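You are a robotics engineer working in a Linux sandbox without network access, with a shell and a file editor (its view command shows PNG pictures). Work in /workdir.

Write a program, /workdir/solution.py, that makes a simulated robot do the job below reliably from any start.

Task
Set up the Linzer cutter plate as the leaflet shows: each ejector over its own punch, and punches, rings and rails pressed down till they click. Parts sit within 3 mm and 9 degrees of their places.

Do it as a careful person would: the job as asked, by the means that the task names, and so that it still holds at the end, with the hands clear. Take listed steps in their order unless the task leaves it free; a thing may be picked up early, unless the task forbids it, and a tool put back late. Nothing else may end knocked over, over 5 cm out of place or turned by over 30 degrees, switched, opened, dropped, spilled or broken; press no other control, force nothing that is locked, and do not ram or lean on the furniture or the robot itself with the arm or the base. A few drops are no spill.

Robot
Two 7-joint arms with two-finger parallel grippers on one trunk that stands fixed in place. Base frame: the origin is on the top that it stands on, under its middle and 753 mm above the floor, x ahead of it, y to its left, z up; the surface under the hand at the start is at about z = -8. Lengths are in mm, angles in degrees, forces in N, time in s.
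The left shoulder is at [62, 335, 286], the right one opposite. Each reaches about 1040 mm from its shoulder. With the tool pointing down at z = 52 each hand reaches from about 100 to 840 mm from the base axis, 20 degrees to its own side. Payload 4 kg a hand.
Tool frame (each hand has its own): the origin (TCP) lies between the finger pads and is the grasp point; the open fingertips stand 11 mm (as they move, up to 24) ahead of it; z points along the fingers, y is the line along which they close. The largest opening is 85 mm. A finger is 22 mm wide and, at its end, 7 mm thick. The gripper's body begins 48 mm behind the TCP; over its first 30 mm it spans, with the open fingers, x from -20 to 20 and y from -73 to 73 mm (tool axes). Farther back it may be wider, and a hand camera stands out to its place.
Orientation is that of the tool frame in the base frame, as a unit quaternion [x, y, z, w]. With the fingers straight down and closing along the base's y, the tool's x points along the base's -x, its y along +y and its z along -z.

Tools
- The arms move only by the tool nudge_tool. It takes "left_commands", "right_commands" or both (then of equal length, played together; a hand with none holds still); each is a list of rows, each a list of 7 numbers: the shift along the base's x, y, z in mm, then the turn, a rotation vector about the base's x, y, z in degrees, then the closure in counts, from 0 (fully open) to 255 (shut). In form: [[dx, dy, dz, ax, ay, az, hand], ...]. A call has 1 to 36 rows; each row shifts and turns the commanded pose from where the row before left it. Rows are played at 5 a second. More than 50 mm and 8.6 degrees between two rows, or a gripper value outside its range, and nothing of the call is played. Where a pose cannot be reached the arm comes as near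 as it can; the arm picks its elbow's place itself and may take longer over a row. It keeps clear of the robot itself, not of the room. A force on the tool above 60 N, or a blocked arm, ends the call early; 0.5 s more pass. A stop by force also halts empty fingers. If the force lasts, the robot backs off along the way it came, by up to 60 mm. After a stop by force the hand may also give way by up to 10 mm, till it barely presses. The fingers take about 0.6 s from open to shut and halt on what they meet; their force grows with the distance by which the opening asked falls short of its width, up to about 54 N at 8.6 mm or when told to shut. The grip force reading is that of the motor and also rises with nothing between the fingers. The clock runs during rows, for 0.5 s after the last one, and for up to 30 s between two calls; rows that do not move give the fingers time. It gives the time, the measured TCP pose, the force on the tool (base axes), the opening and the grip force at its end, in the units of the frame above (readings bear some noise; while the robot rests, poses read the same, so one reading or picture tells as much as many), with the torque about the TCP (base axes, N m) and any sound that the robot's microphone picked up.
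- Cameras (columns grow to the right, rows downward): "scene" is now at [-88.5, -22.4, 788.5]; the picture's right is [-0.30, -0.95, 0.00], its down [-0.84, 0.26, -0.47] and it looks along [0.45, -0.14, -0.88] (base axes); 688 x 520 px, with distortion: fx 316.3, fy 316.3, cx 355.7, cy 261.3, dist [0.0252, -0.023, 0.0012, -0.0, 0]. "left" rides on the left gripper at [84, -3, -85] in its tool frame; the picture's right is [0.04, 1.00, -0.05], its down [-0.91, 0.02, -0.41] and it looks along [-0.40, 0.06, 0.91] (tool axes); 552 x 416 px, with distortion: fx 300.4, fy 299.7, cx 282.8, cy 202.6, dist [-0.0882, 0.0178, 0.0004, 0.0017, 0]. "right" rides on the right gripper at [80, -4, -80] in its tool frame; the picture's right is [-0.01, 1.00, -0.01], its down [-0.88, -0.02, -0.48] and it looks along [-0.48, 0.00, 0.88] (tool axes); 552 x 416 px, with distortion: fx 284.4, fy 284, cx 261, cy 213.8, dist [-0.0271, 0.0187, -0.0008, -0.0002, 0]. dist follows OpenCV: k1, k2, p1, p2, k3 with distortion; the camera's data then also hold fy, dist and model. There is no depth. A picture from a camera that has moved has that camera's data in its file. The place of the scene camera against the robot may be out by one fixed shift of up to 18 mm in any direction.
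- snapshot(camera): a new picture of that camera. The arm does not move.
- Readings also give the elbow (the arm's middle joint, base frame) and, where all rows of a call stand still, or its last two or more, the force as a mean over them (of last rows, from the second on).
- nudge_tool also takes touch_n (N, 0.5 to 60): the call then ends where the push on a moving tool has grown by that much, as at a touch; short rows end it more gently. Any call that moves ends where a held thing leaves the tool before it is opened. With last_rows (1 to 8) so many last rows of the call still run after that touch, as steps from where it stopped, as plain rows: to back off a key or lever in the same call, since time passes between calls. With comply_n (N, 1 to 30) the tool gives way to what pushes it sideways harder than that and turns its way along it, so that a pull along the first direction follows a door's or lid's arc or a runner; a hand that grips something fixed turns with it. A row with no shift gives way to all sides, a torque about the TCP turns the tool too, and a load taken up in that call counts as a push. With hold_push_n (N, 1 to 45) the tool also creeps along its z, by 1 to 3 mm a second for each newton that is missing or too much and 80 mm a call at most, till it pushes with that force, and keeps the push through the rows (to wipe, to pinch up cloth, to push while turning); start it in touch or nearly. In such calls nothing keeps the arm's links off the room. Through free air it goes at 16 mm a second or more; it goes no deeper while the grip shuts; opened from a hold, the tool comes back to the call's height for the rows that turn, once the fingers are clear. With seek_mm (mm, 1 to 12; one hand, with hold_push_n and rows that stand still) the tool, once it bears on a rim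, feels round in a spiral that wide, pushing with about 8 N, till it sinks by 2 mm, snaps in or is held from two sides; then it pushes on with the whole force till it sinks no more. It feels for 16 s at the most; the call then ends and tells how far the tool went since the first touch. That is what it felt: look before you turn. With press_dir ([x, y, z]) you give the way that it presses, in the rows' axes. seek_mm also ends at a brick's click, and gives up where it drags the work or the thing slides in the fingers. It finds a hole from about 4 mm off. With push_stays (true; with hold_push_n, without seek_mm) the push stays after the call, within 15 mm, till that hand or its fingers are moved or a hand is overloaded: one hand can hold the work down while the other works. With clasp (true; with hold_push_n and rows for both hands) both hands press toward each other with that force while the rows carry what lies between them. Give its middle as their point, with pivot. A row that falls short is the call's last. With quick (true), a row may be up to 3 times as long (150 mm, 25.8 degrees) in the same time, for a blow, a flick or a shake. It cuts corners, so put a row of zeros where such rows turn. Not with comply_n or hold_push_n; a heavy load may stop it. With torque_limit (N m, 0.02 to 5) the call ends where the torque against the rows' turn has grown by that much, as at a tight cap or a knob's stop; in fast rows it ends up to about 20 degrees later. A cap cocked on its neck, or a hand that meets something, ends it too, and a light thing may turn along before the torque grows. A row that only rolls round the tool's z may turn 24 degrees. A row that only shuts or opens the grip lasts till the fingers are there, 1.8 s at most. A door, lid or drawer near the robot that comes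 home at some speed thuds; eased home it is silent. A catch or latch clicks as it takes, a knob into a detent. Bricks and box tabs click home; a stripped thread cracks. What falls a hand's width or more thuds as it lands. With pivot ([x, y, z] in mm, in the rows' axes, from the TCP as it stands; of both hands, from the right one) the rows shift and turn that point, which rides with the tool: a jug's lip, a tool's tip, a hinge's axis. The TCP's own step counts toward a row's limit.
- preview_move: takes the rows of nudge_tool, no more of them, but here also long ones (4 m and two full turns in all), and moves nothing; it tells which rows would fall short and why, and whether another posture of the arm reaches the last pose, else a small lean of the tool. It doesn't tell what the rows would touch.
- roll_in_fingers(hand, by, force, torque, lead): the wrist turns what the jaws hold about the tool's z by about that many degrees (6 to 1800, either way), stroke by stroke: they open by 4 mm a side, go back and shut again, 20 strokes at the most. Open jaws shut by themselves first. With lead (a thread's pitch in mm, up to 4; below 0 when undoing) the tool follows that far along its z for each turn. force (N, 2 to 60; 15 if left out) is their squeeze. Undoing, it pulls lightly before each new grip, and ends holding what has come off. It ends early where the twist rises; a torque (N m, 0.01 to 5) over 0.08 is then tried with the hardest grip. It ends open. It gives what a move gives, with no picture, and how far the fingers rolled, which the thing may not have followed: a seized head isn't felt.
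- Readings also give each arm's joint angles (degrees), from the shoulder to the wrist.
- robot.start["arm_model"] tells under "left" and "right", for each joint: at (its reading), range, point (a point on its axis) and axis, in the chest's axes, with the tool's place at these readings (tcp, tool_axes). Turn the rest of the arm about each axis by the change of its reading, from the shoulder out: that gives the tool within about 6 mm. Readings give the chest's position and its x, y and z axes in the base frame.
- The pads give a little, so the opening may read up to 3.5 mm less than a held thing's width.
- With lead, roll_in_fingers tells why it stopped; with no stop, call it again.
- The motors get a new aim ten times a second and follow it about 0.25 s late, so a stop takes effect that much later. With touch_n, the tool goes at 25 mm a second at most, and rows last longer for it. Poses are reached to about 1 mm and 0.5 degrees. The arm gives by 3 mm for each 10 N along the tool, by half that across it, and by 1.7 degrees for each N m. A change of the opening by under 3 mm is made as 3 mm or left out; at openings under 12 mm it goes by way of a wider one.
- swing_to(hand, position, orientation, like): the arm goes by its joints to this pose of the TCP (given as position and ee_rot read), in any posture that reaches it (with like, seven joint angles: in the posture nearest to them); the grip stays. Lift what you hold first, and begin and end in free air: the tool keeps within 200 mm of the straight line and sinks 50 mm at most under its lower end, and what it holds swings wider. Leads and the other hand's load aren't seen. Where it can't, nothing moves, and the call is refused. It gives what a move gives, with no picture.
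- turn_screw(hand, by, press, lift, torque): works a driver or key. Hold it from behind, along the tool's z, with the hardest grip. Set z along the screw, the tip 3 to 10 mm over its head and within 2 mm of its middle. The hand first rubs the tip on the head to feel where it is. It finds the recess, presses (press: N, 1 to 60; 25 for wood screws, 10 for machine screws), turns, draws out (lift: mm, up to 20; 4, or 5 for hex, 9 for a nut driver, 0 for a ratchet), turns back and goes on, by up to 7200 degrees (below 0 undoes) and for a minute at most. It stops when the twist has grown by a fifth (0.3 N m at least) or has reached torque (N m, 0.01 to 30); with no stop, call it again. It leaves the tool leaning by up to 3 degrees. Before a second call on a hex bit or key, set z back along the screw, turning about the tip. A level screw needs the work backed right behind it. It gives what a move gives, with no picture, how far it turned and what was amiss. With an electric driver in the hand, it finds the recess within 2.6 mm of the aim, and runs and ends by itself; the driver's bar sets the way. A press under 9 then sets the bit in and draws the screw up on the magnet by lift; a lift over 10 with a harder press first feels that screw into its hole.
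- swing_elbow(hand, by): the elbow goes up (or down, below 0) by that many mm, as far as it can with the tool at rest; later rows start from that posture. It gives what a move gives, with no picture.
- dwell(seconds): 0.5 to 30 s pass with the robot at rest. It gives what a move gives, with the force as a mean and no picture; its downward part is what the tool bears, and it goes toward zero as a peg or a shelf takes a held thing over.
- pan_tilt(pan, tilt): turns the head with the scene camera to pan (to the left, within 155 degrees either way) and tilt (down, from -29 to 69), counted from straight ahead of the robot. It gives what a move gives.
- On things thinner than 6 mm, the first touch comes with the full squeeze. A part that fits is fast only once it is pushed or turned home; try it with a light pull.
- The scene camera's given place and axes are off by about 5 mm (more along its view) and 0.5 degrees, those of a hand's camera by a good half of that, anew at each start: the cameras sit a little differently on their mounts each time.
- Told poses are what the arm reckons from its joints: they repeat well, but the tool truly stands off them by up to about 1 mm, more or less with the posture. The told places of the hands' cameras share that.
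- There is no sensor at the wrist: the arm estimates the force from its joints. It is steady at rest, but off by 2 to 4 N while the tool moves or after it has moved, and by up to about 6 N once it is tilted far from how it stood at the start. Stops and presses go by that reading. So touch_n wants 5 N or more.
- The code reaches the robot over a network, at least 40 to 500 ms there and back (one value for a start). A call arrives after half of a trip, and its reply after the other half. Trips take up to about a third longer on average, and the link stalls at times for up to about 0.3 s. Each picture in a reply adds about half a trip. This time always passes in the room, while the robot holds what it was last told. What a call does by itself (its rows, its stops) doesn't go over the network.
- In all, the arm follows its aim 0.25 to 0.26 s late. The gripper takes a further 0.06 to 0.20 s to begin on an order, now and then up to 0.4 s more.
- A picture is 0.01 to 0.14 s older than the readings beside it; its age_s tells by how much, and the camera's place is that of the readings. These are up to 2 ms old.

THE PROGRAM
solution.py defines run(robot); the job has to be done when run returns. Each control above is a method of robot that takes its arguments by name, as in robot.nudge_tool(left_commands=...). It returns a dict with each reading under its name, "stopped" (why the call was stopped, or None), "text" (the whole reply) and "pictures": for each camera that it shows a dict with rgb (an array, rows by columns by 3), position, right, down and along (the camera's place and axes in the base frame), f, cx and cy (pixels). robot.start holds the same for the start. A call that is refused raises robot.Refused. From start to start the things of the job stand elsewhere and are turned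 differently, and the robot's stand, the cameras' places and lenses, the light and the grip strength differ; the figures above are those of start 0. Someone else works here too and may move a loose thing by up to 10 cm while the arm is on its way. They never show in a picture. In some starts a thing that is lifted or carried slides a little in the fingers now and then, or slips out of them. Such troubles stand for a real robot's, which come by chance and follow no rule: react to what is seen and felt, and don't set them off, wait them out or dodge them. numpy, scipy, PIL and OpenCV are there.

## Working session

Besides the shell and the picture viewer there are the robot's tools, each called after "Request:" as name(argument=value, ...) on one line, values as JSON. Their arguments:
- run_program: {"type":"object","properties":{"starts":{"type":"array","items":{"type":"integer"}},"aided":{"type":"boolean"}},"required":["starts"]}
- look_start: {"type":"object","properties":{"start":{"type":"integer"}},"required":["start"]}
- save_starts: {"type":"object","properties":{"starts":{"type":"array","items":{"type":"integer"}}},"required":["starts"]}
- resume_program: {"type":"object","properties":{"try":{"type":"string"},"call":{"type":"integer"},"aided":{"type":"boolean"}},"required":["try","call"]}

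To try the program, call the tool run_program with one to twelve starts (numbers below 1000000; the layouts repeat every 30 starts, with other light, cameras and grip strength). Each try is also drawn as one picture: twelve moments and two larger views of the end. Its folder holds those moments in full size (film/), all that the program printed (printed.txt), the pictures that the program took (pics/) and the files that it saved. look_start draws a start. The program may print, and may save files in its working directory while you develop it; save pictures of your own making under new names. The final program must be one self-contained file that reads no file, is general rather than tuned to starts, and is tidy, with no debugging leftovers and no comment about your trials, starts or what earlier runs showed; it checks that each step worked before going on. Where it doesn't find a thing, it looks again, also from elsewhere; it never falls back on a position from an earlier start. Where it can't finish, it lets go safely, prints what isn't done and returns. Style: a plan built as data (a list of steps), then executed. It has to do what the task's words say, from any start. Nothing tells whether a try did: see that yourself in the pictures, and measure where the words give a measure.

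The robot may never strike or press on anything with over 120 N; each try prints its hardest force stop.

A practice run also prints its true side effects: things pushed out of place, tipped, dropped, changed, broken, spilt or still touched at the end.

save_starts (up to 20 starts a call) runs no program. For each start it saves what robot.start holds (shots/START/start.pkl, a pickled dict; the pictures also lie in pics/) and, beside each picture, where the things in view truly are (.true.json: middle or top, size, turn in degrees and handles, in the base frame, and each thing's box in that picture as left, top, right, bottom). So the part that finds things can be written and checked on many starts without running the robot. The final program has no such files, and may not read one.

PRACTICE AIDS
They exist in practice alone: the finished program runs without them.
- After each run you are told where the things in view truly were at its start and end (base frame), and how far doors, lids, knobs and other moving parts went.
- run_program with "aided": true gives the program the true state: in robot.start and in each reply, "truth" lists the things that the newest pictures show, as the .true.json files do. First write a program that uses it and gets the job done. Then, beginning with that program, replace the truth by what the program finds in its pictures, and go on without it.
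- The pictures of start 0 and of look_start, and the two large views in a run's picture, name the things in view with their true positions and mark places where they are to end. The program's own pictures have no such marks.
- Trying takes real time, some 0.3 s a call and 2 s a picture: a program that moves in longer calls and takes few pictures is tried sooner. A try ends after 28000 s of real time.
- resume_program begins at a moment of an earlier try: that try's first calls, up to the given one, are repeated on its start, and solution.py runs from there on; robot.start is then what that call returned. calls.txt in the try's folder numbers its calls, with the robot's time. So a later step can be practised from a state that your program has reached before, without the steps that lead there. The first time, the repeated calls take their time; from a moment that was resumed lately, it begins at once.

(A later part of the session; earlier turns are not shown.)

View /workdir/v/a.png

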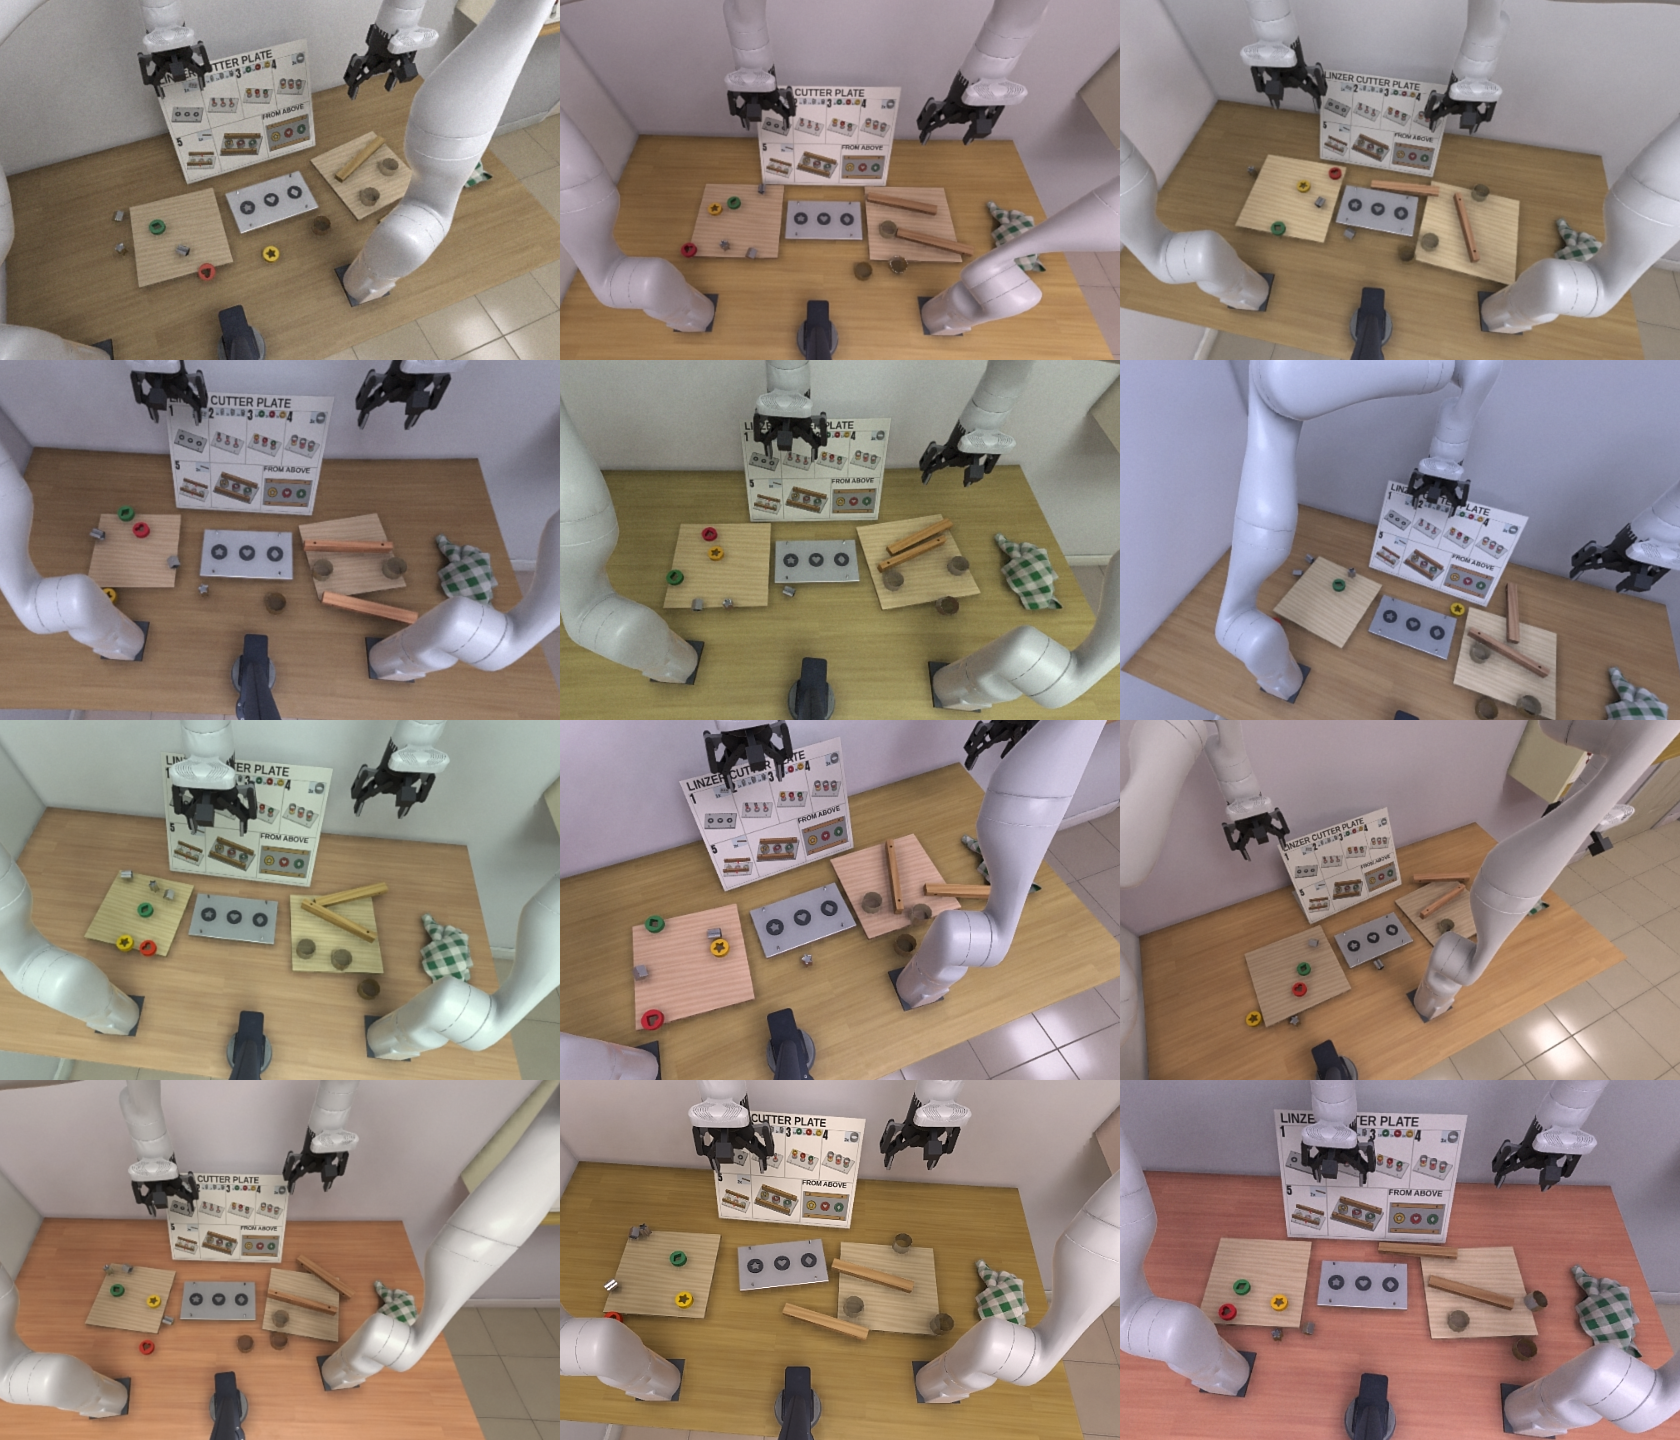

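```bash
cd /workdir; cat > lst2.py <<'E'
import json,glob,pickle
from collections import defaultdict
D=defaultdict(list)
for s in range(40):
    for t in json.load(open(f'shots/{s}/pics/000_scene.true.json'))['things']:
        if 'size' in t: D[t['name']].append((s,t))
for n in sorted(D):
    if 'board' in n or 'leaflet' in n: continue
    print(n,len(D[n]))
    print('  '+'; '.join(f"{s}:{int(t['centre'][0])},{int(t['centre'][1])} t{t['tilt']}"+(f" y{int(t['yaw'])} L{int(t['size'][0])}" if 'plate' in n else '') for s,t in D[n]))
E
python3 lst2.py; grep -A15 -e '--- 30' -e '--- 31' lst.txt
```

```text
cutter plate 40
  0:356,-192 t0 y-87 L234; 1:357,-18 t0 y-90 L242; 2:341,6 t0 y-97 L236; 3:333,37 t0 y-88 L260; 4:374,13 t0 y-84 L240; 5:343,51 t0 y-91 L240; 6:364,75 t0 y-92 L242; 7:318,-117 t0 y-85 L252; 8:333,-285 t0 y-91 L235; 9:341,2 t0 y-97 L248; 10:387,49 t0 y-82 L243; 11:324,54 t0 y-86 L226; 12:392,-26 t0 y-87 L237; 13:348,85 t0 y-89 L242; 14:341,-53 t0 y-94 L252; 15:342,-30 t0 y-83 L248; 16:353,60 t0 y-91 L254; 17:373,16 t0 y-89 L240; 18:358,-246 t0 y-85 L241; 19:345,27 t0 y-87 L235; 20:379,66 t0 y-94 L253; 21:321,-116 t0 y-88 L232; 22:377,75 t0 y-93 L259; 23:326,39 t0 y-90 L224; 24:331,-164 t0 y-96 L232; 25:371,-29 t0 y-91 L235; 26:304,34 t0 y-88 L242; 27:360,-279 t0 y-91 L235; 28:347,63 t0 y-84 L227; 29:344,-300 t0 y-93 L244; 30:356,-192 t0 y-87 L234; 31:357,-18 t0 y-90 L242; 32:341,6 t0 y-97 L236; 33:333,37 t0 y-88 L260; 34:374,13 t0 y-84 L240; 35:343,51 t0 y-91 L240; 36:364,75 t0 y-92 L242; 37:318,-117 t0 y-85 L252; 38:333,-285 t0 y-91 L235; 39:341,2 t0 y-97 L248
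diamond ejector 40
  0:364,132 t0; 1:411,280 t0; 2:248,297 t0; 3:438,409 t0; 4:281,400 t0; 5:392,318 t0; 6:362,332 t0; 7:407,257 t0; 8:328,-35 t0; 9:412,343 t0; 10:395,339 t0; 11:274,359 t0; 12:218,238 t0; 13:344,335 t0; 14:438,270 t0; 15:336,302 t0; 16:276,252 t0; 17:341,338 t0; 18:301,-44 t0; 19:189,249 t0; 20:324,253 t0; 21:321,177 t0; 22:386,414 t0; 23:241,356 t0; 24:495,176 t0; 25:363,284 t0; 26:241,254 t0; 27:297,-96 t0; 28:305,308 t0; 29:229,117 t0; 30:364,132 t0; 31:411,280 t0; 32:248,297 t0; 33:438,409 t0; 34:281,400 t0; 35:392,318 t0; 36:362,332 t0; 37:407,257 t0; 38:328,-35 t0; 39:412,343 t0
diamond punch 40
  0:437,234 t90; 1:230,200 t90; 2:253,83 t90; 3:286,242 t90; 4:205,318 t90; 5:395,473 t90; 6:419,275 t90; 7:281,302 t90; 8:405,-98 t90; 9:499,316 t90; 10:480,478 t90; 11:187,172 t90; 12:373,413 t90; 13:201,444 t90; 14:188,99 t90; 15:193,217 t90; 16:315,497 t90; 17:260,480 t0; 18:352,144 t90; 19:195,76 t90; 20:312,323 t90; 21:435,-25 t90; 22:354,463 t90; 23:402,444 t90; 24:248,120 t90; 25:468,54 t90; 26:171,361 t90; 27:275,-38 t90; 28:327,416 t90; 29:270,142 t90; 30:437,234 t90; 31:230,200 t90; 32:253,83 t90; 33:286,242 t90; 34:205,318 t90; 35:390,468 t61; 36:419,275 t90; 37:281,302 t90; 38:405,-98 t90; 39:499,316 t90
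fluted ring 116
  0:275,-456 t0; 0:352,-557 t0; 0:237,-294 t0; 1:315,-217 t0; 1:201,-233 t19; 1:182,-133 t0; 2:238,-150 t0; 2:419,-309 t0; 2:196,-87 t16; 3:287,-173 t0; 3:185,-50 t0; 3:306,-366 t0; 4:319,-204 t0; 4:261,-342 t16; 4:383,-385 t0; 5:317,-148 t0; 5:220,-283 t0; 5:175,-189 t0; 6:275,-130 t0; 6:252,-224 t0; 6:180,-293 t0; 7:302,-307 t0; 7:231,-415 t0; 7:166,-347 t0; 8:252,-525 t0; 8:203,-503 t0; 8:166,-631 t0; 9:243,-191 t0; 9:176,-69 t0; 9:174,-175 t0; 10:250,-140 t0; 10:449,-290 t0; 10:204,-361 t0; 11:245,-185 t0; 11:197,-337 t0; 11:322,-371 t23; 12:289,-247 t0; 12:226,-169 t15; 12:189,-242 t0; 13:253,-195 t0; 13:459,-25 t0; 13:220,-306 t0; 14:247,-259 t0; 14:209,-315 t0; 14:220,-106 t0; 15:319,-242 t0; 15:200,-233 t18; 15:513,-343 t20; 16:286,-180 t0; 16:206,-21 t0; 16:173,-384 t0; 17:314,-162 t0; 17:247,-15 t0; 17:314,-435 t0; 18:307,-467 t0; 18:315,-703 t0; 18:253,-454 t0; 19:264,-184 t0; 19:177,-382 t16; 19:207,-247 t0; 20:300,-148 t0; 20:294,-300 t0; 20:207,-310 t17; 21:234,-332 t0; 21:215,-396 t0; 21:380,-341 t0; 22:305,-152 t0; 22:325,-344 t18; 22:256,-226 t0; 23:241,-136 t0; 23:256,-391 t0; 23:184,-97 t15; 24:244,-361 t0; 24:238,-586 t0; 24:465,-421 t0; 25:282,-237 t0; 25:195,-121 t0; 25:509,-318 t0; 26:220,-162 t0; 26:173,-326 t0; 26:285,-413 t0; 27:284,-527 t0; 28:275,-165 t0; 28:402,-154 t0; 28:193,-94 t0; 29:261,-491 t0; 29:261,-646 t0; 30:275,-456 t0; 30:352,-557 t0; 30:237,-294 t0; 31:315,-217 t0; 31:202,-233 t19; 31:182,-133 t0; 32:238,-150 t0; 32:419,-309 t0; 32:196,-85 t16; 33:287,-173 t0; 33:185,-50 t0; 33:306,-366 t0; 34:319,-204 t0; 34:256,-344 t0; 34:383,-385 t0; 35:317,-148 t0; 35:220,-283 t0; 35:175,-189 t0; 36:275,-130 t0; 36:252,-224 t0; 36:180,-293 t0; 37:302,-307 t0; 37:231,-415 t0; 37:166,-347 t0; 38:252,-525 t0; 38:203,-503 t0; 39:243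,-191 t0; 39:176,-69 t0; 39:174,-175 t0
heart ejector 40
  0:202,33 t29; 1:240,388 t0; 2:460,156 t0; 3:385,353 t0; 4:432,339 t0; 5:194,447 t0; 6:243,297 t0; 7:159,283 t0; 8:270,1 t0; 9:201,237 t0; 10:212,477 t17; 11:202,373 t0; 12:194,329 t0; 13:411,490 t0; 14:333,243 t0; 15:411,380 t0; 16:449,497 t0; 17:453,401 t0; 18:327,46 t0; 19:369,321 t0; 20:478,292 t0; 21:420,261 t0; 22:206,485 t22; 23:445,312 t0; 24:231,-46 t0; 25:350,415 t30; 26:299,477 t23; 27:351,70 t0; 28:396,420 t0; 29:390,113 t0; 30:202,33 t29; 31:240,388 t0; 32:460,156 t0; 33:385,353 t0; 34:432,339 t0; 35:194,447 t0; 36:243,297 t0; 37:159,283 t0; 38:270,1 t0; 39:201,237 t0
heart punch 39
  0:272,79 t90; 1:465,191 t90; 2:344,186 t90; 3:356,469 t90; 4:267,81 t90; 5:468,462 t90; 6:475,413 t90; 7:331,113 t90; 8:235,-253 t90; 9:281,169 t90; 10:305,498 t90; 12:167,169 t90; 13:433,339 t90; 14:423,392 t90; 15:352,154 t90; 16:354,291 t90; 17:214,-82 t90; 18:133,-50 t90; 19:202,-94 t90; 20:249,121 t90; 21:232,307 t90; 22:282,536 t180; 23:351,217 t90; 24:210,-128 t90; 25:214,104 t90; 26:458,426 t90; 27:218,67 t90; 28:193,415 t90; 29:390,-153 t0; 30:272,79 t90; 31:465,191 t90; 32:344,186 t90; 33:356,469 t90; 34:267,81 t90; 35:469,461 t90; 36:475,413 t90; 37:331,113 t90; 38:235,-253 t90; 39:281,169 t90
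roller rail 79
  0:411,-496 t90; 1:415,-274 t90; 1:277,-352 t90; 2:299,-256 t0; 2:424,-74 t90; 3:366,-243 t0; 3:190,-290 t96; 4:412,-261 t0; 4:477,-291 t90; 5:350,-216 t0; 5:495,-222 t90; 6:372,-218 t0; 6:463,-261 t90; 7:367,-396 t0; 7:265,-570 t91; 8:350,-581 t0; 8:454,-647 t90; 9:295,-269 t0; 9:389,-374 t90; 10:347,-197 t90; 10:212,-66 t89; 11:328,-215 t90; 11:438,-78 t91; 12:370,-290 t0; 12:452,-310 t0; 13:326,-246 t0; 13:427,-250 t0; 14:323,-331 t0; 14:205,-449 t90; 15:360,-340 t0; 15:250,-380 t90; 16:335,-257 t90; 16:459,-328 t108; 17:402,-249 t90; 17:459,-357 t90; 18:407,-519 t0; 18:508,-590 t90; 19:335,-281 t0; 19:396,-279 t0; 20:384,-231 t0; 20:433,-272 t90; 21:322,-404 t90; 21:339,-540 t122; 22:378,-200 t0; 22:424,-206 t0; 23:304,-269 t90; 23:459,-284 t89; 24:282,-433 t0; 24:380,-442 t0; 25:344,-337 t90; 25:425,-308 t0; 26:343,-243 t0; 26:455,-250 t95; 27:381,-542 t0; 27:475,-624 t90; 28:376,-257 t0; 28:513,-251 t89; 29:365,-579 t0; 29:480,-623 t88; 30:411,-496 t90; 30:224,-557 t90; 31:415,-274 t90; 31:277,-352 t90; 32:299,-256 t0; 32:424,-74 t90; 33:366,-243 t0; 33:190,-291 t96; 34:412,-261 t0; 34:477,-291 t90; 35:350,-216 t0; 35:495,-222 t90; 36:372,-218 t0; 36:463,-261 t90; 37:367,-396 t0; 37:265,-570 t91; 38:350,-581 t0; 38:454,-647 t90; 39:295,-269 t0; 39:389,-374 t90
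star ejector 40
  0:200,-138 t0; 1:386,337 t0; 2:402,250 t0; 3:175,405 t0; 4:367,305 t0; 5:447,-64 t0; 6:253,363 t0; 7:291,108 t0; 8:250,150 t0; 9:354,218 t0; 10:268,302 t0; 11:242,254 t0; 12:366,258 t0; 13:236,119 t0; 14:169,357 t0; 15:264,213 t0; 16:355,363 t0; 17:168,386 t22; 18:426,188 t27; 19:272,384 t0; 20:413,351 t0; 21:327,320 t0; 22:263,16 t0; 23:360,348 t0; 24:399,92 t0; 25:206,184 t0; 26:304,376 t0; 27:467,62 t0; 28:215,280 t0; 29:325,35 t0; 30:200,-138 t0; 31:386,337 t0; 32:402,250 t0; 33:175,405 t0; 34:367,305 t0; 35:447,-64 t0; 36:253,363 t0; 37:291,108 t0; 38:250,150 t0; 39:354,218 t0
star punch 40
  0:331,233 t0; 1:254,280 t0; 2:450,435 t0; 3:209,147 t0; 4:212,236 t0; 5:449,295 t0; 6:441,323 t0; 7:196,-95 t0; 8:184,46 t0; 9:495,378 t0; 10:486,446 t0; 11:161,241 t0; 12:239,-68 t0; 13:357,247 t0; 14:217,214 t0; 15:392,296 t0; 16:262,345 t0; 17:374,220 t0; 18:218,76 t0; 19:202,313 t0; 20:382,505 t0; 21:186,360 t90; 22:272,173 t0; 23:270,489 t0; 24:436,275 t0; 25:279,202 t0; 26:247,435 t0; 27:226,-141 t0; 28:299,503 t0; 29:196,-240 t0; 30:331,233 t0; 31:254,280 t0; 32:450,435 t0; 33:209,147 t0; 34:212,236 t0; 35:449,295 t0; 36:441,323 t0; 37:196,-95 t0; 38:184,46 t0; 39:495,378 t0
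--- 30 [543.2, -11.1, 303.1] [400.7, -540.2, 339.7] [-20.4, 66.5]
   punch board [333, 81, -1] [242, 242, 12] -91.0 0 [-8, 5] slr
   ring board [366, -495, -1] [242, 242, 12] -78.0 0 [-8, 5] slr
   diamond ejector [364, 132, 12] [42, 42, 15] 151.0 0 [5, 19] slr
   heart ejector [202, 33, 8] [42, 42, 15] 32.0 29 [-12, 28] slr
   star ejector [200, -138, 0] [42, 42, 15] 53.0 0 [-8, 7] slr
   cutter plate leaflet [598, -178, 125] [421, 193, 266] -87.0 0 [-8, 258] slr
   cutter plate [356, -192, 6] [234, 137, 27] -87.0 0 [-8, 20] slr
   diamond punch [437, 234, 3] [21, 28, 28] -105.0 90 [-8, 13] slr
   heart punch [272, 79, 16] [24, 23, 28] -39.0 90 [5, 27] slr
   star punch [331, 233, 6] [25, 24, 28] -58.0 0 [-8, 21] slr
   roller rail [411, -496, 14] [215, 18, 28] -63.0 90 [5, 22] slr
   roller rail [224, -557, 1] [215, 18, 28] 109.0 90 [-8, 10] slr
   fluted ring [275, -456, 19] [49, 49, 28] 43.0 0 [5, 33] slr
   fluted ring [352, -557, 19] [49, 49, 28] -83.0 0 [5, 33] slr
   fluted ring [237, -294, 6] [49, 49, 28] -140.0 0 [-8, 21] slr
--
--- 31 [442.8, 125.3, 242.3] [443.3, -314.8, 301.5] [-0.2, 60.5]
   punch board [359, 257, 6] [272, 272, 13] -90.0 0 [0, 12] slr
   ring board [354, -293, 6] [272, 272, 13] -90.0 0 [0, 12] slr
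   diamond ejector [411, 280, 20] [43, 43, 15] 77.0 0 [12, 28] slr
   heart ejector [240, 388, 20] [43, 43, 15] -94.0 0 [12, 28] slr
   star ejector [386, 337, 20] [43, 43, 15] 65.0 0 [12, 28] slr
   cutter plate leaflet [600, -20, 136] [430, 197, 272] -90.0 0 [0, 272] slr
   cutter plate [357, -18, 14] [242, 141, 28] -90.0 0 [0, 28] slr
   diamond punch [230, 200, 23] [21, 28, 29] 171.0 90 [12, 34] slr
   heart punch [465, 191, 24] [25, 23, 29] -92.0 90 [12, 36] slr
   star punch [254, 280, 27] [26, 25, 29] -130.0 0 [12, 42] slr
   roller rail [415, -274, 21] [222, 18, 29] -104.0 90 [12, 31] slr
   roller rail [277, -352, 21] [222, 18, 29] 74.0 90 [12, 31] slr
   fluted ring [315, -217, 27] [51, 51, 29] -133.0 0 [12, 42] slr
   fluted ring [202, -233, 22] [51, 51, 29] 21.0 19 [-3, 47] slr
   fluted ring [182, -133, 14] [51, 51, 29] 29.0 0 [0, 29] slr
```

```bash
cd /workdir; cat > base.py <<'E'
import numpy as np, cv2, pickle, json
from scipy.spatial.transform import Rotation as Rot
DOWN=np.array([[-1.,0,0],[0,1,0],[0,0,-1]])
def Rz(a): return Rot.from_euler('z',a,degrees=True).as_matrix()
def Ry(a): return Rot.from_euler('y',a,degrees=True).as_matrix()
def Rx(a): return Rot.from_euler('x',a,degrees=True).as_matrix()
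class B:
    def __init__(s,robot):
        s.r=robot; s.last=robot.start; s.grip={'left':0,'right':0}; s.cam={}
        for h in ['left','right']:
            if h in robot.start['pictures']:
                p=robot.start['pictures'][h]; P,R=s.pose(h)
                s.cam[h]=(R.T@(p['position']-P), R.T@np.array([p['right'],p['down'],p['along']]).T)
        s.n=0
    def pose(s,h): return np.array(s.last[h+'_position']),Rot.from_quat(s.last[h+'_ee_rot']).as_matrix()
    def go(s,h,p,R,grip=None,step=45,**k):
        if grip is not None: s.grip[h]=grip
        P0,R0=s.pose(h); d=np.array(p)-P0; rv=Rot.from_matrix(R@R0.T).as_rotvec(degrees=True)
        n=int(max(1,np.ceil(np.linalg.norm(d)/step),np.ceil(np.linalg.norm(rv)/8)))
        rows=[[*map(float,d/n),*map(float,rv/n),s.grip[h]]]*n
        for i in range(0,n,36):
            s.last=s.r.nudge_tool(**{h+'_commands':rows[i:i+36]},**k)
        P1,R1=s.pose(h)
        print('go',h,np.round(p,1),'err',np.round(P1-p,2),np.round(Rot.from_matrix(R1@R.T).as_rotvec(degrees=True),2),s.last['stopped'],s.last['clock'],s.last[h+'_joint angles'],list(s.last['pictures']))
        return s.last
    def camto(s,h,target,dist,R):
        c,Rc=s.cam[h]; al=R@Rc[:,2]
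        return s.go(h,np.array(target)-al*dist-R@c,R)
    def snap(s,h,name):
        r=s.r.snapshot(camera=h); 
        pickle.dump(r,open(f'{name}.pkl','wb'))
        return r
E
cat base.py > solution.py; cat >> solution.py <<'E'
def run(robot):
    b=B(robot)
    T={}
    print(robot.start['truth'])
    tr=robot.start['truth']
    tr=tr['things'] if isinstance(tr,dict) and 'things' in tr else tr
    for t in tr: T.setdefault(t['name'],[]).append(t)
    L=np.array(T['cutter plate leaflet'][0]['centre'])
    b.go('right',[300,-450,300],DOWN)
    b.go('left',[350,100,330],DOWN)
    print(b.last['text'])
    b.camto('left',L+[0,0,60],330,Ry(-40)@DOWN); r=b.snap('left','leaf0'); print(r['text'], list(r))
    for i,(dy,dz) in enumerate([(130,60),(0,60),(-130,60),(-130,-60),(0,-60),(130,-60)]):
        b.camto('left',L+[dz*0.7,dy,dz+15],185,Ry(-30)@DOWN); b.snap('left',f'leaf{i+1}')
    P=np.array(T['cutter plate'][0]['centre'])
    b.camto('left',P+[20,0,0],220,Ry(24)@DOWN); b.snap('left','plate0')
    b.camto('left',P+[10,0,0],150,Ry(24)@DOWN); b.snap('left','plate1')
    b.go('left',P+[0,0,45],DOWN); b.snap('left','plate2')
    b.go('left',P+[0,65,45],DOWN); b.snap('left','plate3')
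    b.go('left',P+[0,-65,45],DOWN); b.snap('left','plate4')
    for n in T:
        if 'ejector' in n or n.endswith('punch'):
            c=np.array(T[n][0]['centre'])
            b.go('left',c+[0,0,55],DOWN); b.snap('left',n.replace(' ','_'))
    b.go('left',[300,350,300],DOWN)
    for n in ['fluted ring','roller rail']:
        for i,t in enumerate(T[n]):
            c=np.array(t['centre'])
            b.go('right',c+[0,0,55 if 'ring' in n else 100],DOWN); b.snap('right',n.replace(' ','_')+str(i))
E
```

```text
(no output)
```

Request:
run_program(starts=[4], aided=true)

```text
start 4: the program ran to its end; ended at 52 s after 49 calls; force stops 0; side effects: none; picture: runs/003_start4/film.png
truly, at the start (base frame, mm): star ejector middle [367.0, 305.0, 10.0], turned 51.0 degrees; heart ejector middle [432.0, 339.0, 10.0], turned 109.0 degrees; diamond ejector middle [281.0, 400.0, 10.0], turned 104.0 degrees; star punch middle [212.0, 236.0, 17.0], turned -55.0 degrees; fluted ring middle [319.0, -204.0, 17.0], turned 179.0 degrees; heart punch middle [267.0, 81.0, 2.0], turned -18.0 degrees; fluted ring middle [261.0, -342.0, 11.0], turned -53.0 degrees; diamond punch middle [205.0, 318.0, 13.0], turned -174.0 degrees; fluted ring middle [383.0, -385.0, 17.0], turned 173.0 degrees; roller rail middle [412.0, -261.0, 17.0], turned 121.0 degrees; roller rail middle [477.0, -291.0, 11.0], turned 123.0 degrees; ring board middle [408.0, -271.0, -4.0], turned -75.0 degrees; cutter plate leaflet middle [614.0, 39.0, 117.0], turned -84.0 degrees; cutter plate middle [374.0, 13.0, 4.0], turned -84.0 degrees; green towel middle [381.0, -573.0, 16.0], its own corners [[412.0, -528.0, -6.0], [282.0, -626.0, 18.0], [395.0, -513.0, -8.0], [524.0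, -534.0, -5.0]], 16% lying open; punch board middle [345.0, 287.0, -4.0], turned -84.0 degrees
truly, at the end (base frame, mm): star ejector middle [367.0, 305.0, 10.0], turned 51.0 degrees; heart ejector middle [432.0, 339.0, 10.0], turned 109.0 degrees; diamond ejector middle [281.0, 400.0, 10.0], turned 104.0 degrees; star punch middle [212.0, 236.0, 17.0], turned -55.0 degrees; fluted ring middle [319.0, -204.0, 17.0], turned 179.0 degrees; heart punch middle [267.0, 81.0, 2.0], turned -18.0 degrees; fluted ring middle [261.0, -342.0, 11.0], turned -53.0 degrees; diamond punch middle [205.0, 318.0, 13.0], turned -174.0 degrees; fluted ring middle [383.0, -385.0, 17.0], turned 173.0 degrees; roller rail middle [412.0, -261.0, 17.0], turned 121.0 degrees; roller rail middle [477.0, -291.0, 11.0], turned 123.0 degrees; ring board middle [408.0, -271.0, -4.0], turned -75.0 degrees; punch board middle [345.0, 287.0, -4.0], turned -84.0 degrees; green towel middle [381.0, -573.0, 16.0], its own corners [[412.0, -528.0, -6.0], [282.0, -626.0, 18.0], [395.0, -513.0, -8.0], [524.0, -534.0, -5.0]], 16% lying open; cutter plate middle [374.0, 13.0, 4.0], turned -84.0 degrees; cutter plate leaflet middle [614.0, 39.0, 117.0], turned -84.0 degrees
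 err [-0.82 -0.05  0.12] [ 0.2  -0.38 -0.3 ] None 12.5 [49.9, 41.5, -5.1, 87.3, 44.4, 40.8, 95.4] []
go left [531.   42.1 138.3] err [0.18 0.05 0.22] [-0.49  0.2  -0.37] None 14.0 [41.3, 31.6, -0.5, 107.4, 48.9, 25.6, 96.7] []
go left [531.  172.1 138.3] err [-0.22 -0.35  0.82] [0.19 0.34 0.17] None 15.5 [29.6, 24.9, 4.2, 120.7, 56.5, 13.4, 100.5] []
go left [421.1  16.4 111. ] err [-0.12 -0.56 -0.23] [-0.02 -0.1  -0.11] None 18.0 [16.9, 53.0, -32.0, 73.6, 9.7, 77.2, 134.7] []
go left [416.   15.9  41.2] err [-0.26  0.17 -0.2 ] [ 0.11 -0.1  -0.02] None 19.2 [17.4, 58.5, -30.7, 76.9, 11.9, 68.9, 134.7] []
go left [374.  13.  49.] err [ 0.7  0.2 -0.2] [-0.34  0.11  0.46] None 20.7 [30.1, 41.2, -22.1, 105.1, 23.3, 38.0, 113.8] []
go left [374.  78.  49.] err [-0.1  0.6  0.6] [ 0.23 -0.23 -0.34] None 21.9 [24.0, 37.4, -21.0, 113.7, 24.0, 33.1, 118.9] []
go left [374. -52.  49.] err [ 0.1 -0.1 -1.7] [0.23 0.23 0.34] None 23.5 [37.0, 45.7, -21.8, 94.6, 22.4, 44.4, 110.5] []
go left [367. 305.  65.] err [-0.5  0.3  0.8] [-0.11  0.   -0.11] None 26.1 [-14.9, 28.7, -25.3, 130.2, 27.5, 26.1, 147.5] []
go left [432. 339.  65.] err [ 0.5 -0.5 -0.5] [-0.23  0.11 -0.23] None 27.5 [-21.2, 34.4, -27.1, 118.4, 27.4, 33.4, 155.0] []
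go left [281. 400.  65.] err [ 0.8 -0.3  0.9] [ 0.11 -0.23  0.23] None 30.0 [-41.4, 24.3, -30.3, 143.3, 39.2, 19.3, 155.7] []
go left [212. 236.  72.] err [ 60.9 142.   -6. ] [ 0.23 -0.11  0.23] None 33.1 [-60.2, 40.5, -68.9, 145.0, 68.2, 41.0, 114.9] []
go left [267.  81.  57.] err [  7.1 265.4   9.2] [0.11 0.34 0.  ] None 36.0 [-55.3, 56.6, -86.0, 145.1, 71.9, 61.2, 96.2] []
go left [205. 318.  68.] err [67.9 28.3 -1. ] [0.11 0.34 0.  ] None 37.1 [-55.4, 56.4, -86.2, 145.2, 71.6, 61.1, 96.2] []
go left [300 350 300] err [-0.8 -0.3  0. ] [0.   0.34 0.  ] None 39.1 [-73.4, 44.2, -121.9, 113.9, 36.1, 92.8, 124.4] []
go right [ 319. -204.   72.] err [-0.4  0.3 -0.1] [-0.23  0.    0.  ] None 41.4 [-15.2, 37.7, -57.7, 132.6, 55.1, 39.2, 95.8] []
go right [ 261. -342.   66.] err [12.4 25.8  1.8] [0.46 0.46 0.23] None 45.6 [-48.2, 56.0, -86.0, 144.9, 71.1, 60.2, 89.8] []
go right [ 383. -385.   72.] err [-1.2 -1.2 -0.1] [-0.23  0.23 -0.23] None 47.2 [-57.8, 62.4, -83.4, 125.5, 70.1, 69.6, 117.4] []
go right [ 412. -261.  117.] err [ 0.7  0.1 -1.1] [0.11 0.   0.34] None 49.6 [-37.3, 57.2, -85.0, 117.2, 61.9, 71.6, 106.4] []
go right [ 477. -291.  111.] err [-0.5  0.6  1.4] [ 0.   -0.23 -0.23] None 51.6 [-38.2, 60.6, -81.9, 106.8, 63.5, 74.8, 116.9] []
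```

```bash
cd /workdir; ls runs/003_start4 runs/003_start4/pics; head -c 7000 runs/003_start4/printed.txt | tail -c 4500; head -c 600 runs/003_start4/printed.txt; head -20 runs/003_start4/calls.txt
cat > mont.py <<'E'
import cv2,numpy as np,sys,pickle
def load(f):
    if f.endswith('.pkl'):
        d=pickle.load(open(f,'rb')); p=list(d['pictures'].values())[0]; return p['rgb'][:,:,::-1].copy()
    return cv2.imread(f)
def mont(ims,cols,out,scale=1,rot=False):
    ims=[load(i) if isinstance(i,str) else i for i in ims]
    if rot: ims=[i[::-1,::-1] for i in ims]
    ims=[cv2.resize(i,None,fx=scale,fy=scale,interpolation=cv2.INTER_CUBIC if scale>1 else cv2.INTER_AREA) for i in ims]
    h=max(i.shape[0] for i in ims); w=max(i.shape[1] for i in ims)
    rows=(len(ims)+cols-1)//cols
    o=np.zeros((rows*h,cols*w,3),np.uint8)
    for k,i in enumerate(ims): o[k//cols*h:k//cols*h+i.shape[0],k%cols*w:k%cols*w+i.shape[1]]=i
    cv2.imwrite(out,o)
if __name__=='__main__':
    mont(sys.argv[5:],int(sys.argv[2]),sys.argv[1],float(sys.argv[3]),int(sys.argv[4]))
E
python3 mont.py v/a.png 3 1.1 1 runs/003_start4/leaf{1,2,3,6,5,4}.pkl
```

```text
runs/003_start4:
calls.txt
diamond_ejector.pkl
diamond_punch.pkl
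film
film.png
fluted_ring0.pkl
fluted_ring1.pkl
fluted_ring2.pkl
heart_ejector.pkl
heart_punch.pkl
leaf0.pkl
leaf1.pkl
leaf2.pkl
leaf3.pkl
leaf4.pkl
leaf5.pkl
leaf6.pkl
pics
plate0.pkl
plate1.pkl
plate2.pkl
plate3.pkl
plate4.pkl
printed.txt
roller_rail0.pkl
roller_rail1.pkl
solution.py
star_ejector.pkl
star_punch.pkl

runs/003_start4/pics:
000_left.json
000_left.png
000_right.json
000_right.png
000_scene.json
000_scene.png
005_left.json
005_left.png
007_left.json
007_left.png
009_left.json
009_left.png
012_left.json
012_left.png
014_left.json
014_left.png
016_left.json
016_left.png
018_left.json
018_left.png
021_left.json
021_left.png
023_left.json
023_left.png
025_left.json
025_left.png
027_left.json
027_left.png
030_left.json
030_left.png
032_left.json
032_left.png
034_left.json
034_left.png
037_left.json
037_left.png
039_left.json
039_left.png
042_left.json
042_left.png
044_left.json
044_left.png
048_right.json
048_right.png
050_right.json
050_right.png
053_right.json
053_right.png
055_right.json
055_right.png
057_right.json
057_right.png
.0], 'corners': [[283.0, -633.0, 4.0], [472.0, -618.0, 4.0], [524.0, -534.0, -5.0], [275.0, -550.0, -5.0]], 'top_z': 67.0, 'own_corners': [[412.0, -528.0, -6.0], [282.0, -626.0, 18.0], [395.0, -513.0, -8.0], [524.0, -534.0, -5.0]], 'lies_open': 0.16}, {'name': 'punch board', 'centre': [345.0, 287.0, -4.0], 'size': [276.0, 276.0, 12.0], 'yaw': -84.0, 'tilt': 0, 'foot_top_z': [-10.0, 2.0]}]
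go right [ 300 -450  300] err [ 1.7  0.7 -0.4] [-0.11  0.   -0.11] None 2.5 [-95.4, 39.5, -114.1, 110.6, 35.6, 88.4, 154.1] []
go left [350 100 330] err [-0.2 -0.1 -0.2] [ 0.   -0.23  0.  ] None 3.8 [18.4, 9.7, -23.8, 92.6, 4.1, 78.4, 137.3] []
clock: 3.8
left_position: [349.8, 99.9, 329.8]
left_ee_rot: [0.0, 1.0, 0.0, 0.002]
left_force: [0.4, -0.1, -0.6]
left_moment: [0.06, 0.08, 0.23]
left_finger_gap: 85.0
left_finger_force: 0.0
left_joint angles: [18.4, 9.7, -23.8, 92.6, 4.1, 78.4, 137.3]
left_elbow: [126.9, 313.8, 701.2]
right_position: [301.5, -449.4, 299.6]
right_ee_rot: [0.001, 1.0, -0.001, 0.0]
right_force: [0.7, -2.2, 0.4]
right_moment: [0.36, 0.11, -0.07]
right_finger_gap: 85.0
right_finger_force: 0.1
right_joint angles: [-95.5, 39.6, -114.2, 110.6, 35.6, 88.5, 154.1]
right_elbow: [21.1, -590.9, 613.9]
left joints allow a turn about the tool's z of: [40.0, -320.0]
chest position: [-0.1, 0.0, 285.8]
chest axes: [[1.0, 0.0, 0.0], [0.0, 1.0, 0.0], [0.0, 0.0, 1.0]]
head pan, tilt: [4.4, 61.0]
go left [427.7  43.  289.6] err [0.47 0.15 0.24] [0.11 0.38 0.04] None 5.6 [46.2, 10.5, -15.1, 113.0, 52.6, 48.5, 86.0] []
taken ['stopped', 'text', 'taken', 'truth', 'pictures']
go left [615.  172.1 258.3] err [-0.32  0.05 -0.48] [ 0.03  0.09 -0.11] None 7.6 [10.4, 22.6, -15.2, 96.7, 29.1, 36.8, 137.3] []
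go left [615.   42.1 258.3] err [-0.42 -0.85  0.42] [-0.14 -0.13  0.08] None 9.3 [28.3, 29.9, -11.6, 84.3, 33.3, 46.1, 123.4] []
go left [615.  -87.9 258.3] err [ 0.68  0.65 -0.08] [ 0.02 -0.13  0.36] None 10.8 [40.6, 41.4, -11.4, 63.4, 34.9, 59.0, 117.9] []
go left [531.  -87.9 138.3] err [-0.82 -0.05  0.12] [ 0.2  -0.38 -0.3 ] None 12.5 [49.9, 41.5, -5.1, 87.3, 44.4, 40.8, 95.4] []
go left [531.   42.1 138.3] err [0.18 0.05 0.22] [-0.49  0.2  -0.37] None 14.0 [41.3, 31.6, -0.5, 107.4, 48.9, 25.6, 96.7] []
go left [531.  172.1 138.3] err [-0.22 -0.35  0.82] [0.19 0.34 0.17] None 15.5 [29.6, 24.9, 4.2, 120.7, 56.5, 13.4, 100.5] []
go left [421.1  16.4 111. ] err [-0.12 -0.56 -0.23] [-0.02 -0.1  -0.11] None 18.0 [16.9, 53.0, -32.0, 73.6, 9.7, 77.2, 134.7] []
go left [416.   15.9  41.2] err [-0.26  0.17 -0.2 ] [ 0.11 -0.1  -0.02] None 19.2 [17.4, 58.5, -30.7, 76.9, 11.9, 68.9, 134.7] []
go left [374.  13.  49.] err [ 0.7  0.2 -0.2] [-0.34  0.11  0.46] None 20.7 [30.1, 41.2, -22.1, 105.1, 23.3, 38.0, 113.8] []
go left [374.  78.  49.] err [-0.1  0.6  0.6] [ 0.23 -0.23 -0.34] None 21.9 [24.0, 37.4, -21.0, 113.7, 24.0, 33.1, 118.9] []
go left [374. -52.  49.] err [ 0.1 -0.1 -1.7] [0.23 0.23 0.34] None 23.5 [37.0, 45.7, -21.8, 94.6, 22.4, 44.4, 110.5] []
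go left [367. 305.  65.] err [-0.5  0.3  0.8] [-0.11  0.   -0.11] None 26.1 [-14.9, 28.7, -25.3, 130.2, 27.5, 26.1, 147.5] []
go left [432. 339.  65.] err [ 0.5 -0.5 -0.5] [-0.23  0.11 -0.23] None 27.5 [-21.2, 34.4, -27.1, 118.4, 27.4, 33.4, 155.0] []
go left [281. 400.  65.] err [ 0.8 -0.3  0.9] [ 0.11 -0.23  0.23] None 30.0 [-41.4, 24.3, -30.3, 143.3, 39.2, 19.3, 155.7] []
go left [212. 236.  72.] err [ 60.9 142.   -6. ] [ 0.23 -0.11  0.23] None 33.1 [-60.2, 40.5, -68.9, 145.0, 68.2, 41.0, 114.9] []
go left [267.  81.  57.] err [  7.1 265.4   9.2] [0.11 0.34 0.  ] None 36.0 [-55.3, 56.6, -86.0, 145.1, 71.9, 61.2, 96.2] []
go left [205. 318.  68.] err [67.9 28.3 -1. ] [0.11 0.34 0.  ] None 37.1 [-55.4, 56.4, -86.2, 145.2, 71.6, 61.1, 96.2] []
go left [300 350 300] err [-0.8 -0.3  0. ] [0.   0.34 0.  ] None 39.1 [-73.4, 44.2, -121.9, 113.9, 36.1, 92.8, 124.4] []
go right [ 319. -204.   72.] err [-0.4  0.3 -0.1] [-0.23  0.    0.  ] None 41.4 [-15.2, 37.7, -57.7, 132.6, 55.1, 39.2, 95.8] []
go right [ 261. -342.   66.] err [12.4 25.8  1.8] [0.46 0.46 0.23] None 45.6 [-48.2, 56.0, -86.0, 144.9, 71.1, 60.2, 89.8] []
go right [ 383. -385.   72.] err [-1.2 -1.2 -0.1] [-0.23  0.23 -0.23] None 47.2 [-57.8, 62.4, -83.4, 125.5, 70.1, 69.6, 117.4] []
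go right [ 412. -261.  117.] err [ 0.7  0.1 -1.1] [0.11 0.   0.34] None 49.6 [-37.3, 57.2, -85.0, 117.2, 61.9, 71.6, 106.4] []
go right [ 477. -291.  111.] err [-0.5  0.6  1.4] [ 0.   -0.23 -0.23] None 51.6 [-38.2, 60.6, -81.9, 106.8, 63.5, 74.8, 116.9] []
[{'name': 'star ejector', 'centre': [367.0, 305.0, 10.0], 'size': [43.0, 43.0, 15.0], 'yaw': 51.0, 'tilt': 0, 'foot_top_z': [2.0, 17.0]}, {'name': 'heart ejector', 'centre': [432.0, 339.0, 10.0], 'size': [43.0, 43.0, 15.0], 'yaw': 109.0, 'tilt': 0, 'foot_top_z': [2.0, 17.0]}, {'name': 'diamond ejector', 'centre': [281.0, 400.0, 10.0], 'size': [43.0, 43.0, 15.0], 'yaw': 104.0, 'tilt': 0, 'foot_top_z': [2.0, 17.0]}, {'name': 'star punch', 'centre': [212.0, 236.0, 17.0], 'size': [26.0, 25.0, 29.0], 'yaw': -55.0, 'tilt': 0, 'foot_top_z': [2.0, 31.0]}, {'name': 'fluted ring', 'centre': [319.0, -2041 2.5 s nudge_tool
2 3.8 s nudge_tool
3 5.6 s nudge_tool
4 5.7 s snapshot
5 7.6 s nudge_tool
6 7.8 s snapshot
7 9.3 s nudge_tool
8 9.5 s snapshot
9 10.8 s nudge_tool
10 11.0 s snapshot
11 12.5 s nudge_tool
12 12.7 s snapshot
13 14.0 s nudge_tool
14 14.1 s snapshot
15 15.5 s nudge_tool
16 15.6 s snapshot
17 18.0 s nudge_tool
18 18.1 s snapshot
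19 19.2 s nudge_tool
20 19.4 s snapshot
```

View /workdir/v/a.png

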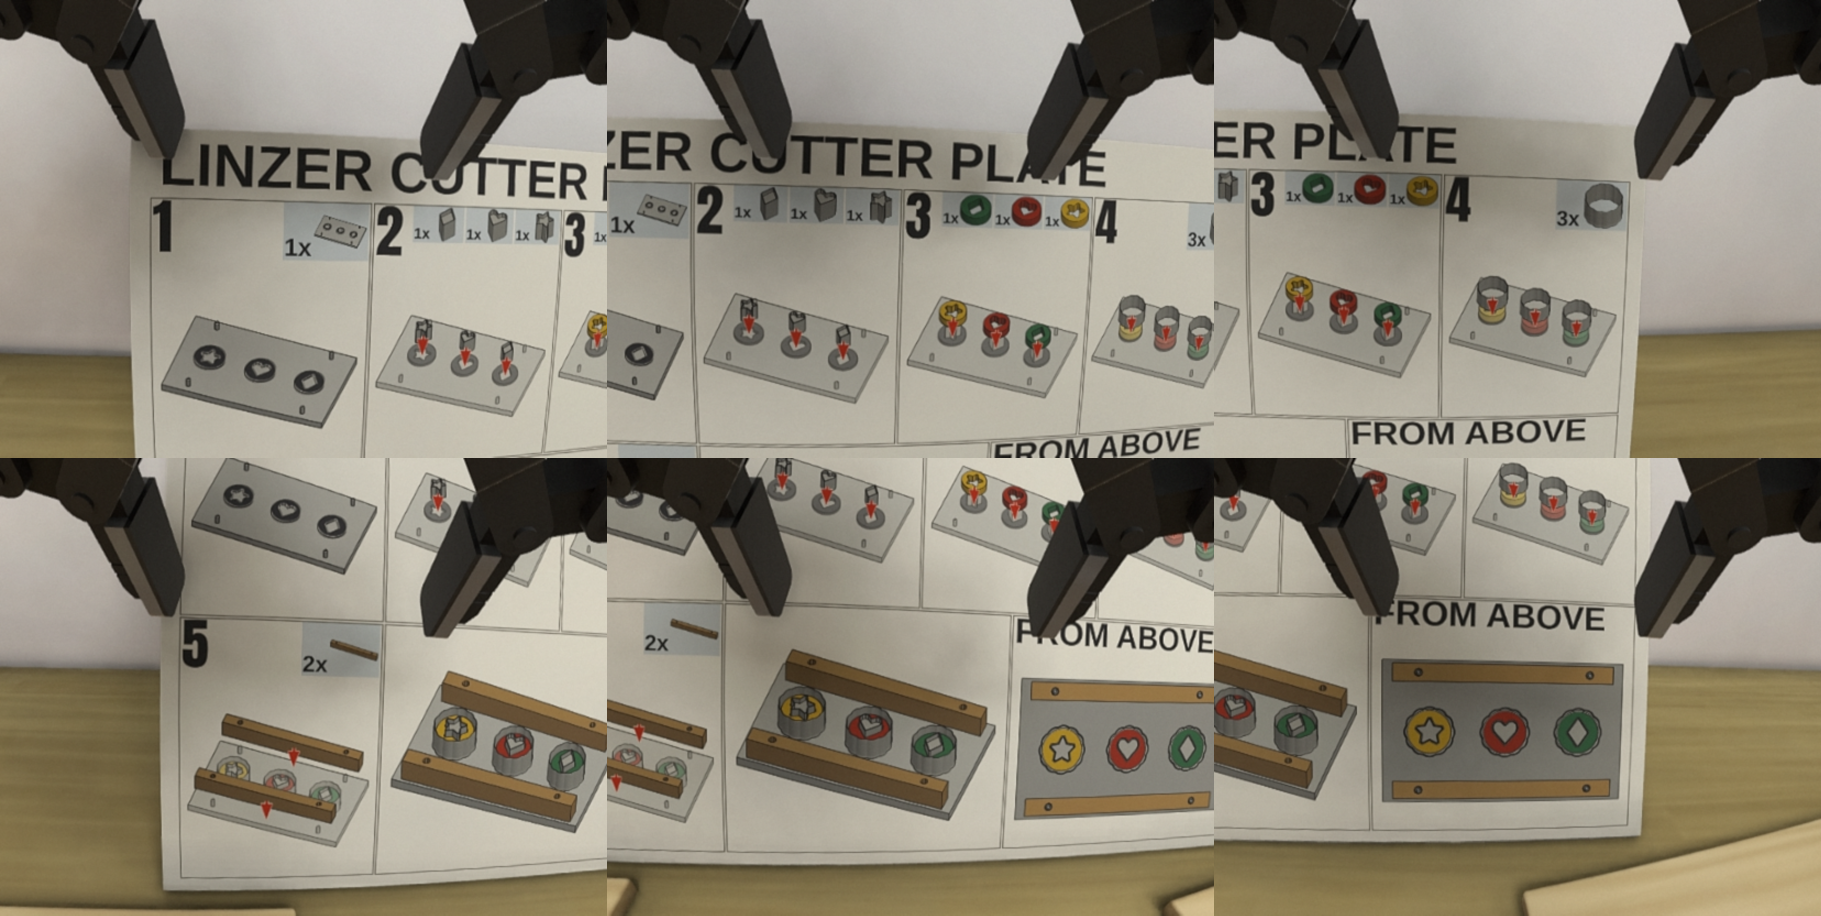

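```bash
cd /workdir; python3 mont.py v/a.png 2 1.6 1 runs/003_start4/plate{0,1,2,3}.pkl; python3 - <<'E'
from mont import *
d='runs/003_start4/'
ims=[load(d+n+'.pkl')[110:300,170:390] for n in ['star_ejector','heart_ejector','diamond_ejector','fluted_ring0','fluted_ring1','fluted_ring2']]
mont(ims,3,'v/b.png',2.5,True)
mont([d+n+'.pkl' for n in ['star_punch','diamond_punch','roller_rail0','roller_rail1']],2,'v/c.png',1.4,True)
E
```

```text
(no output)
```

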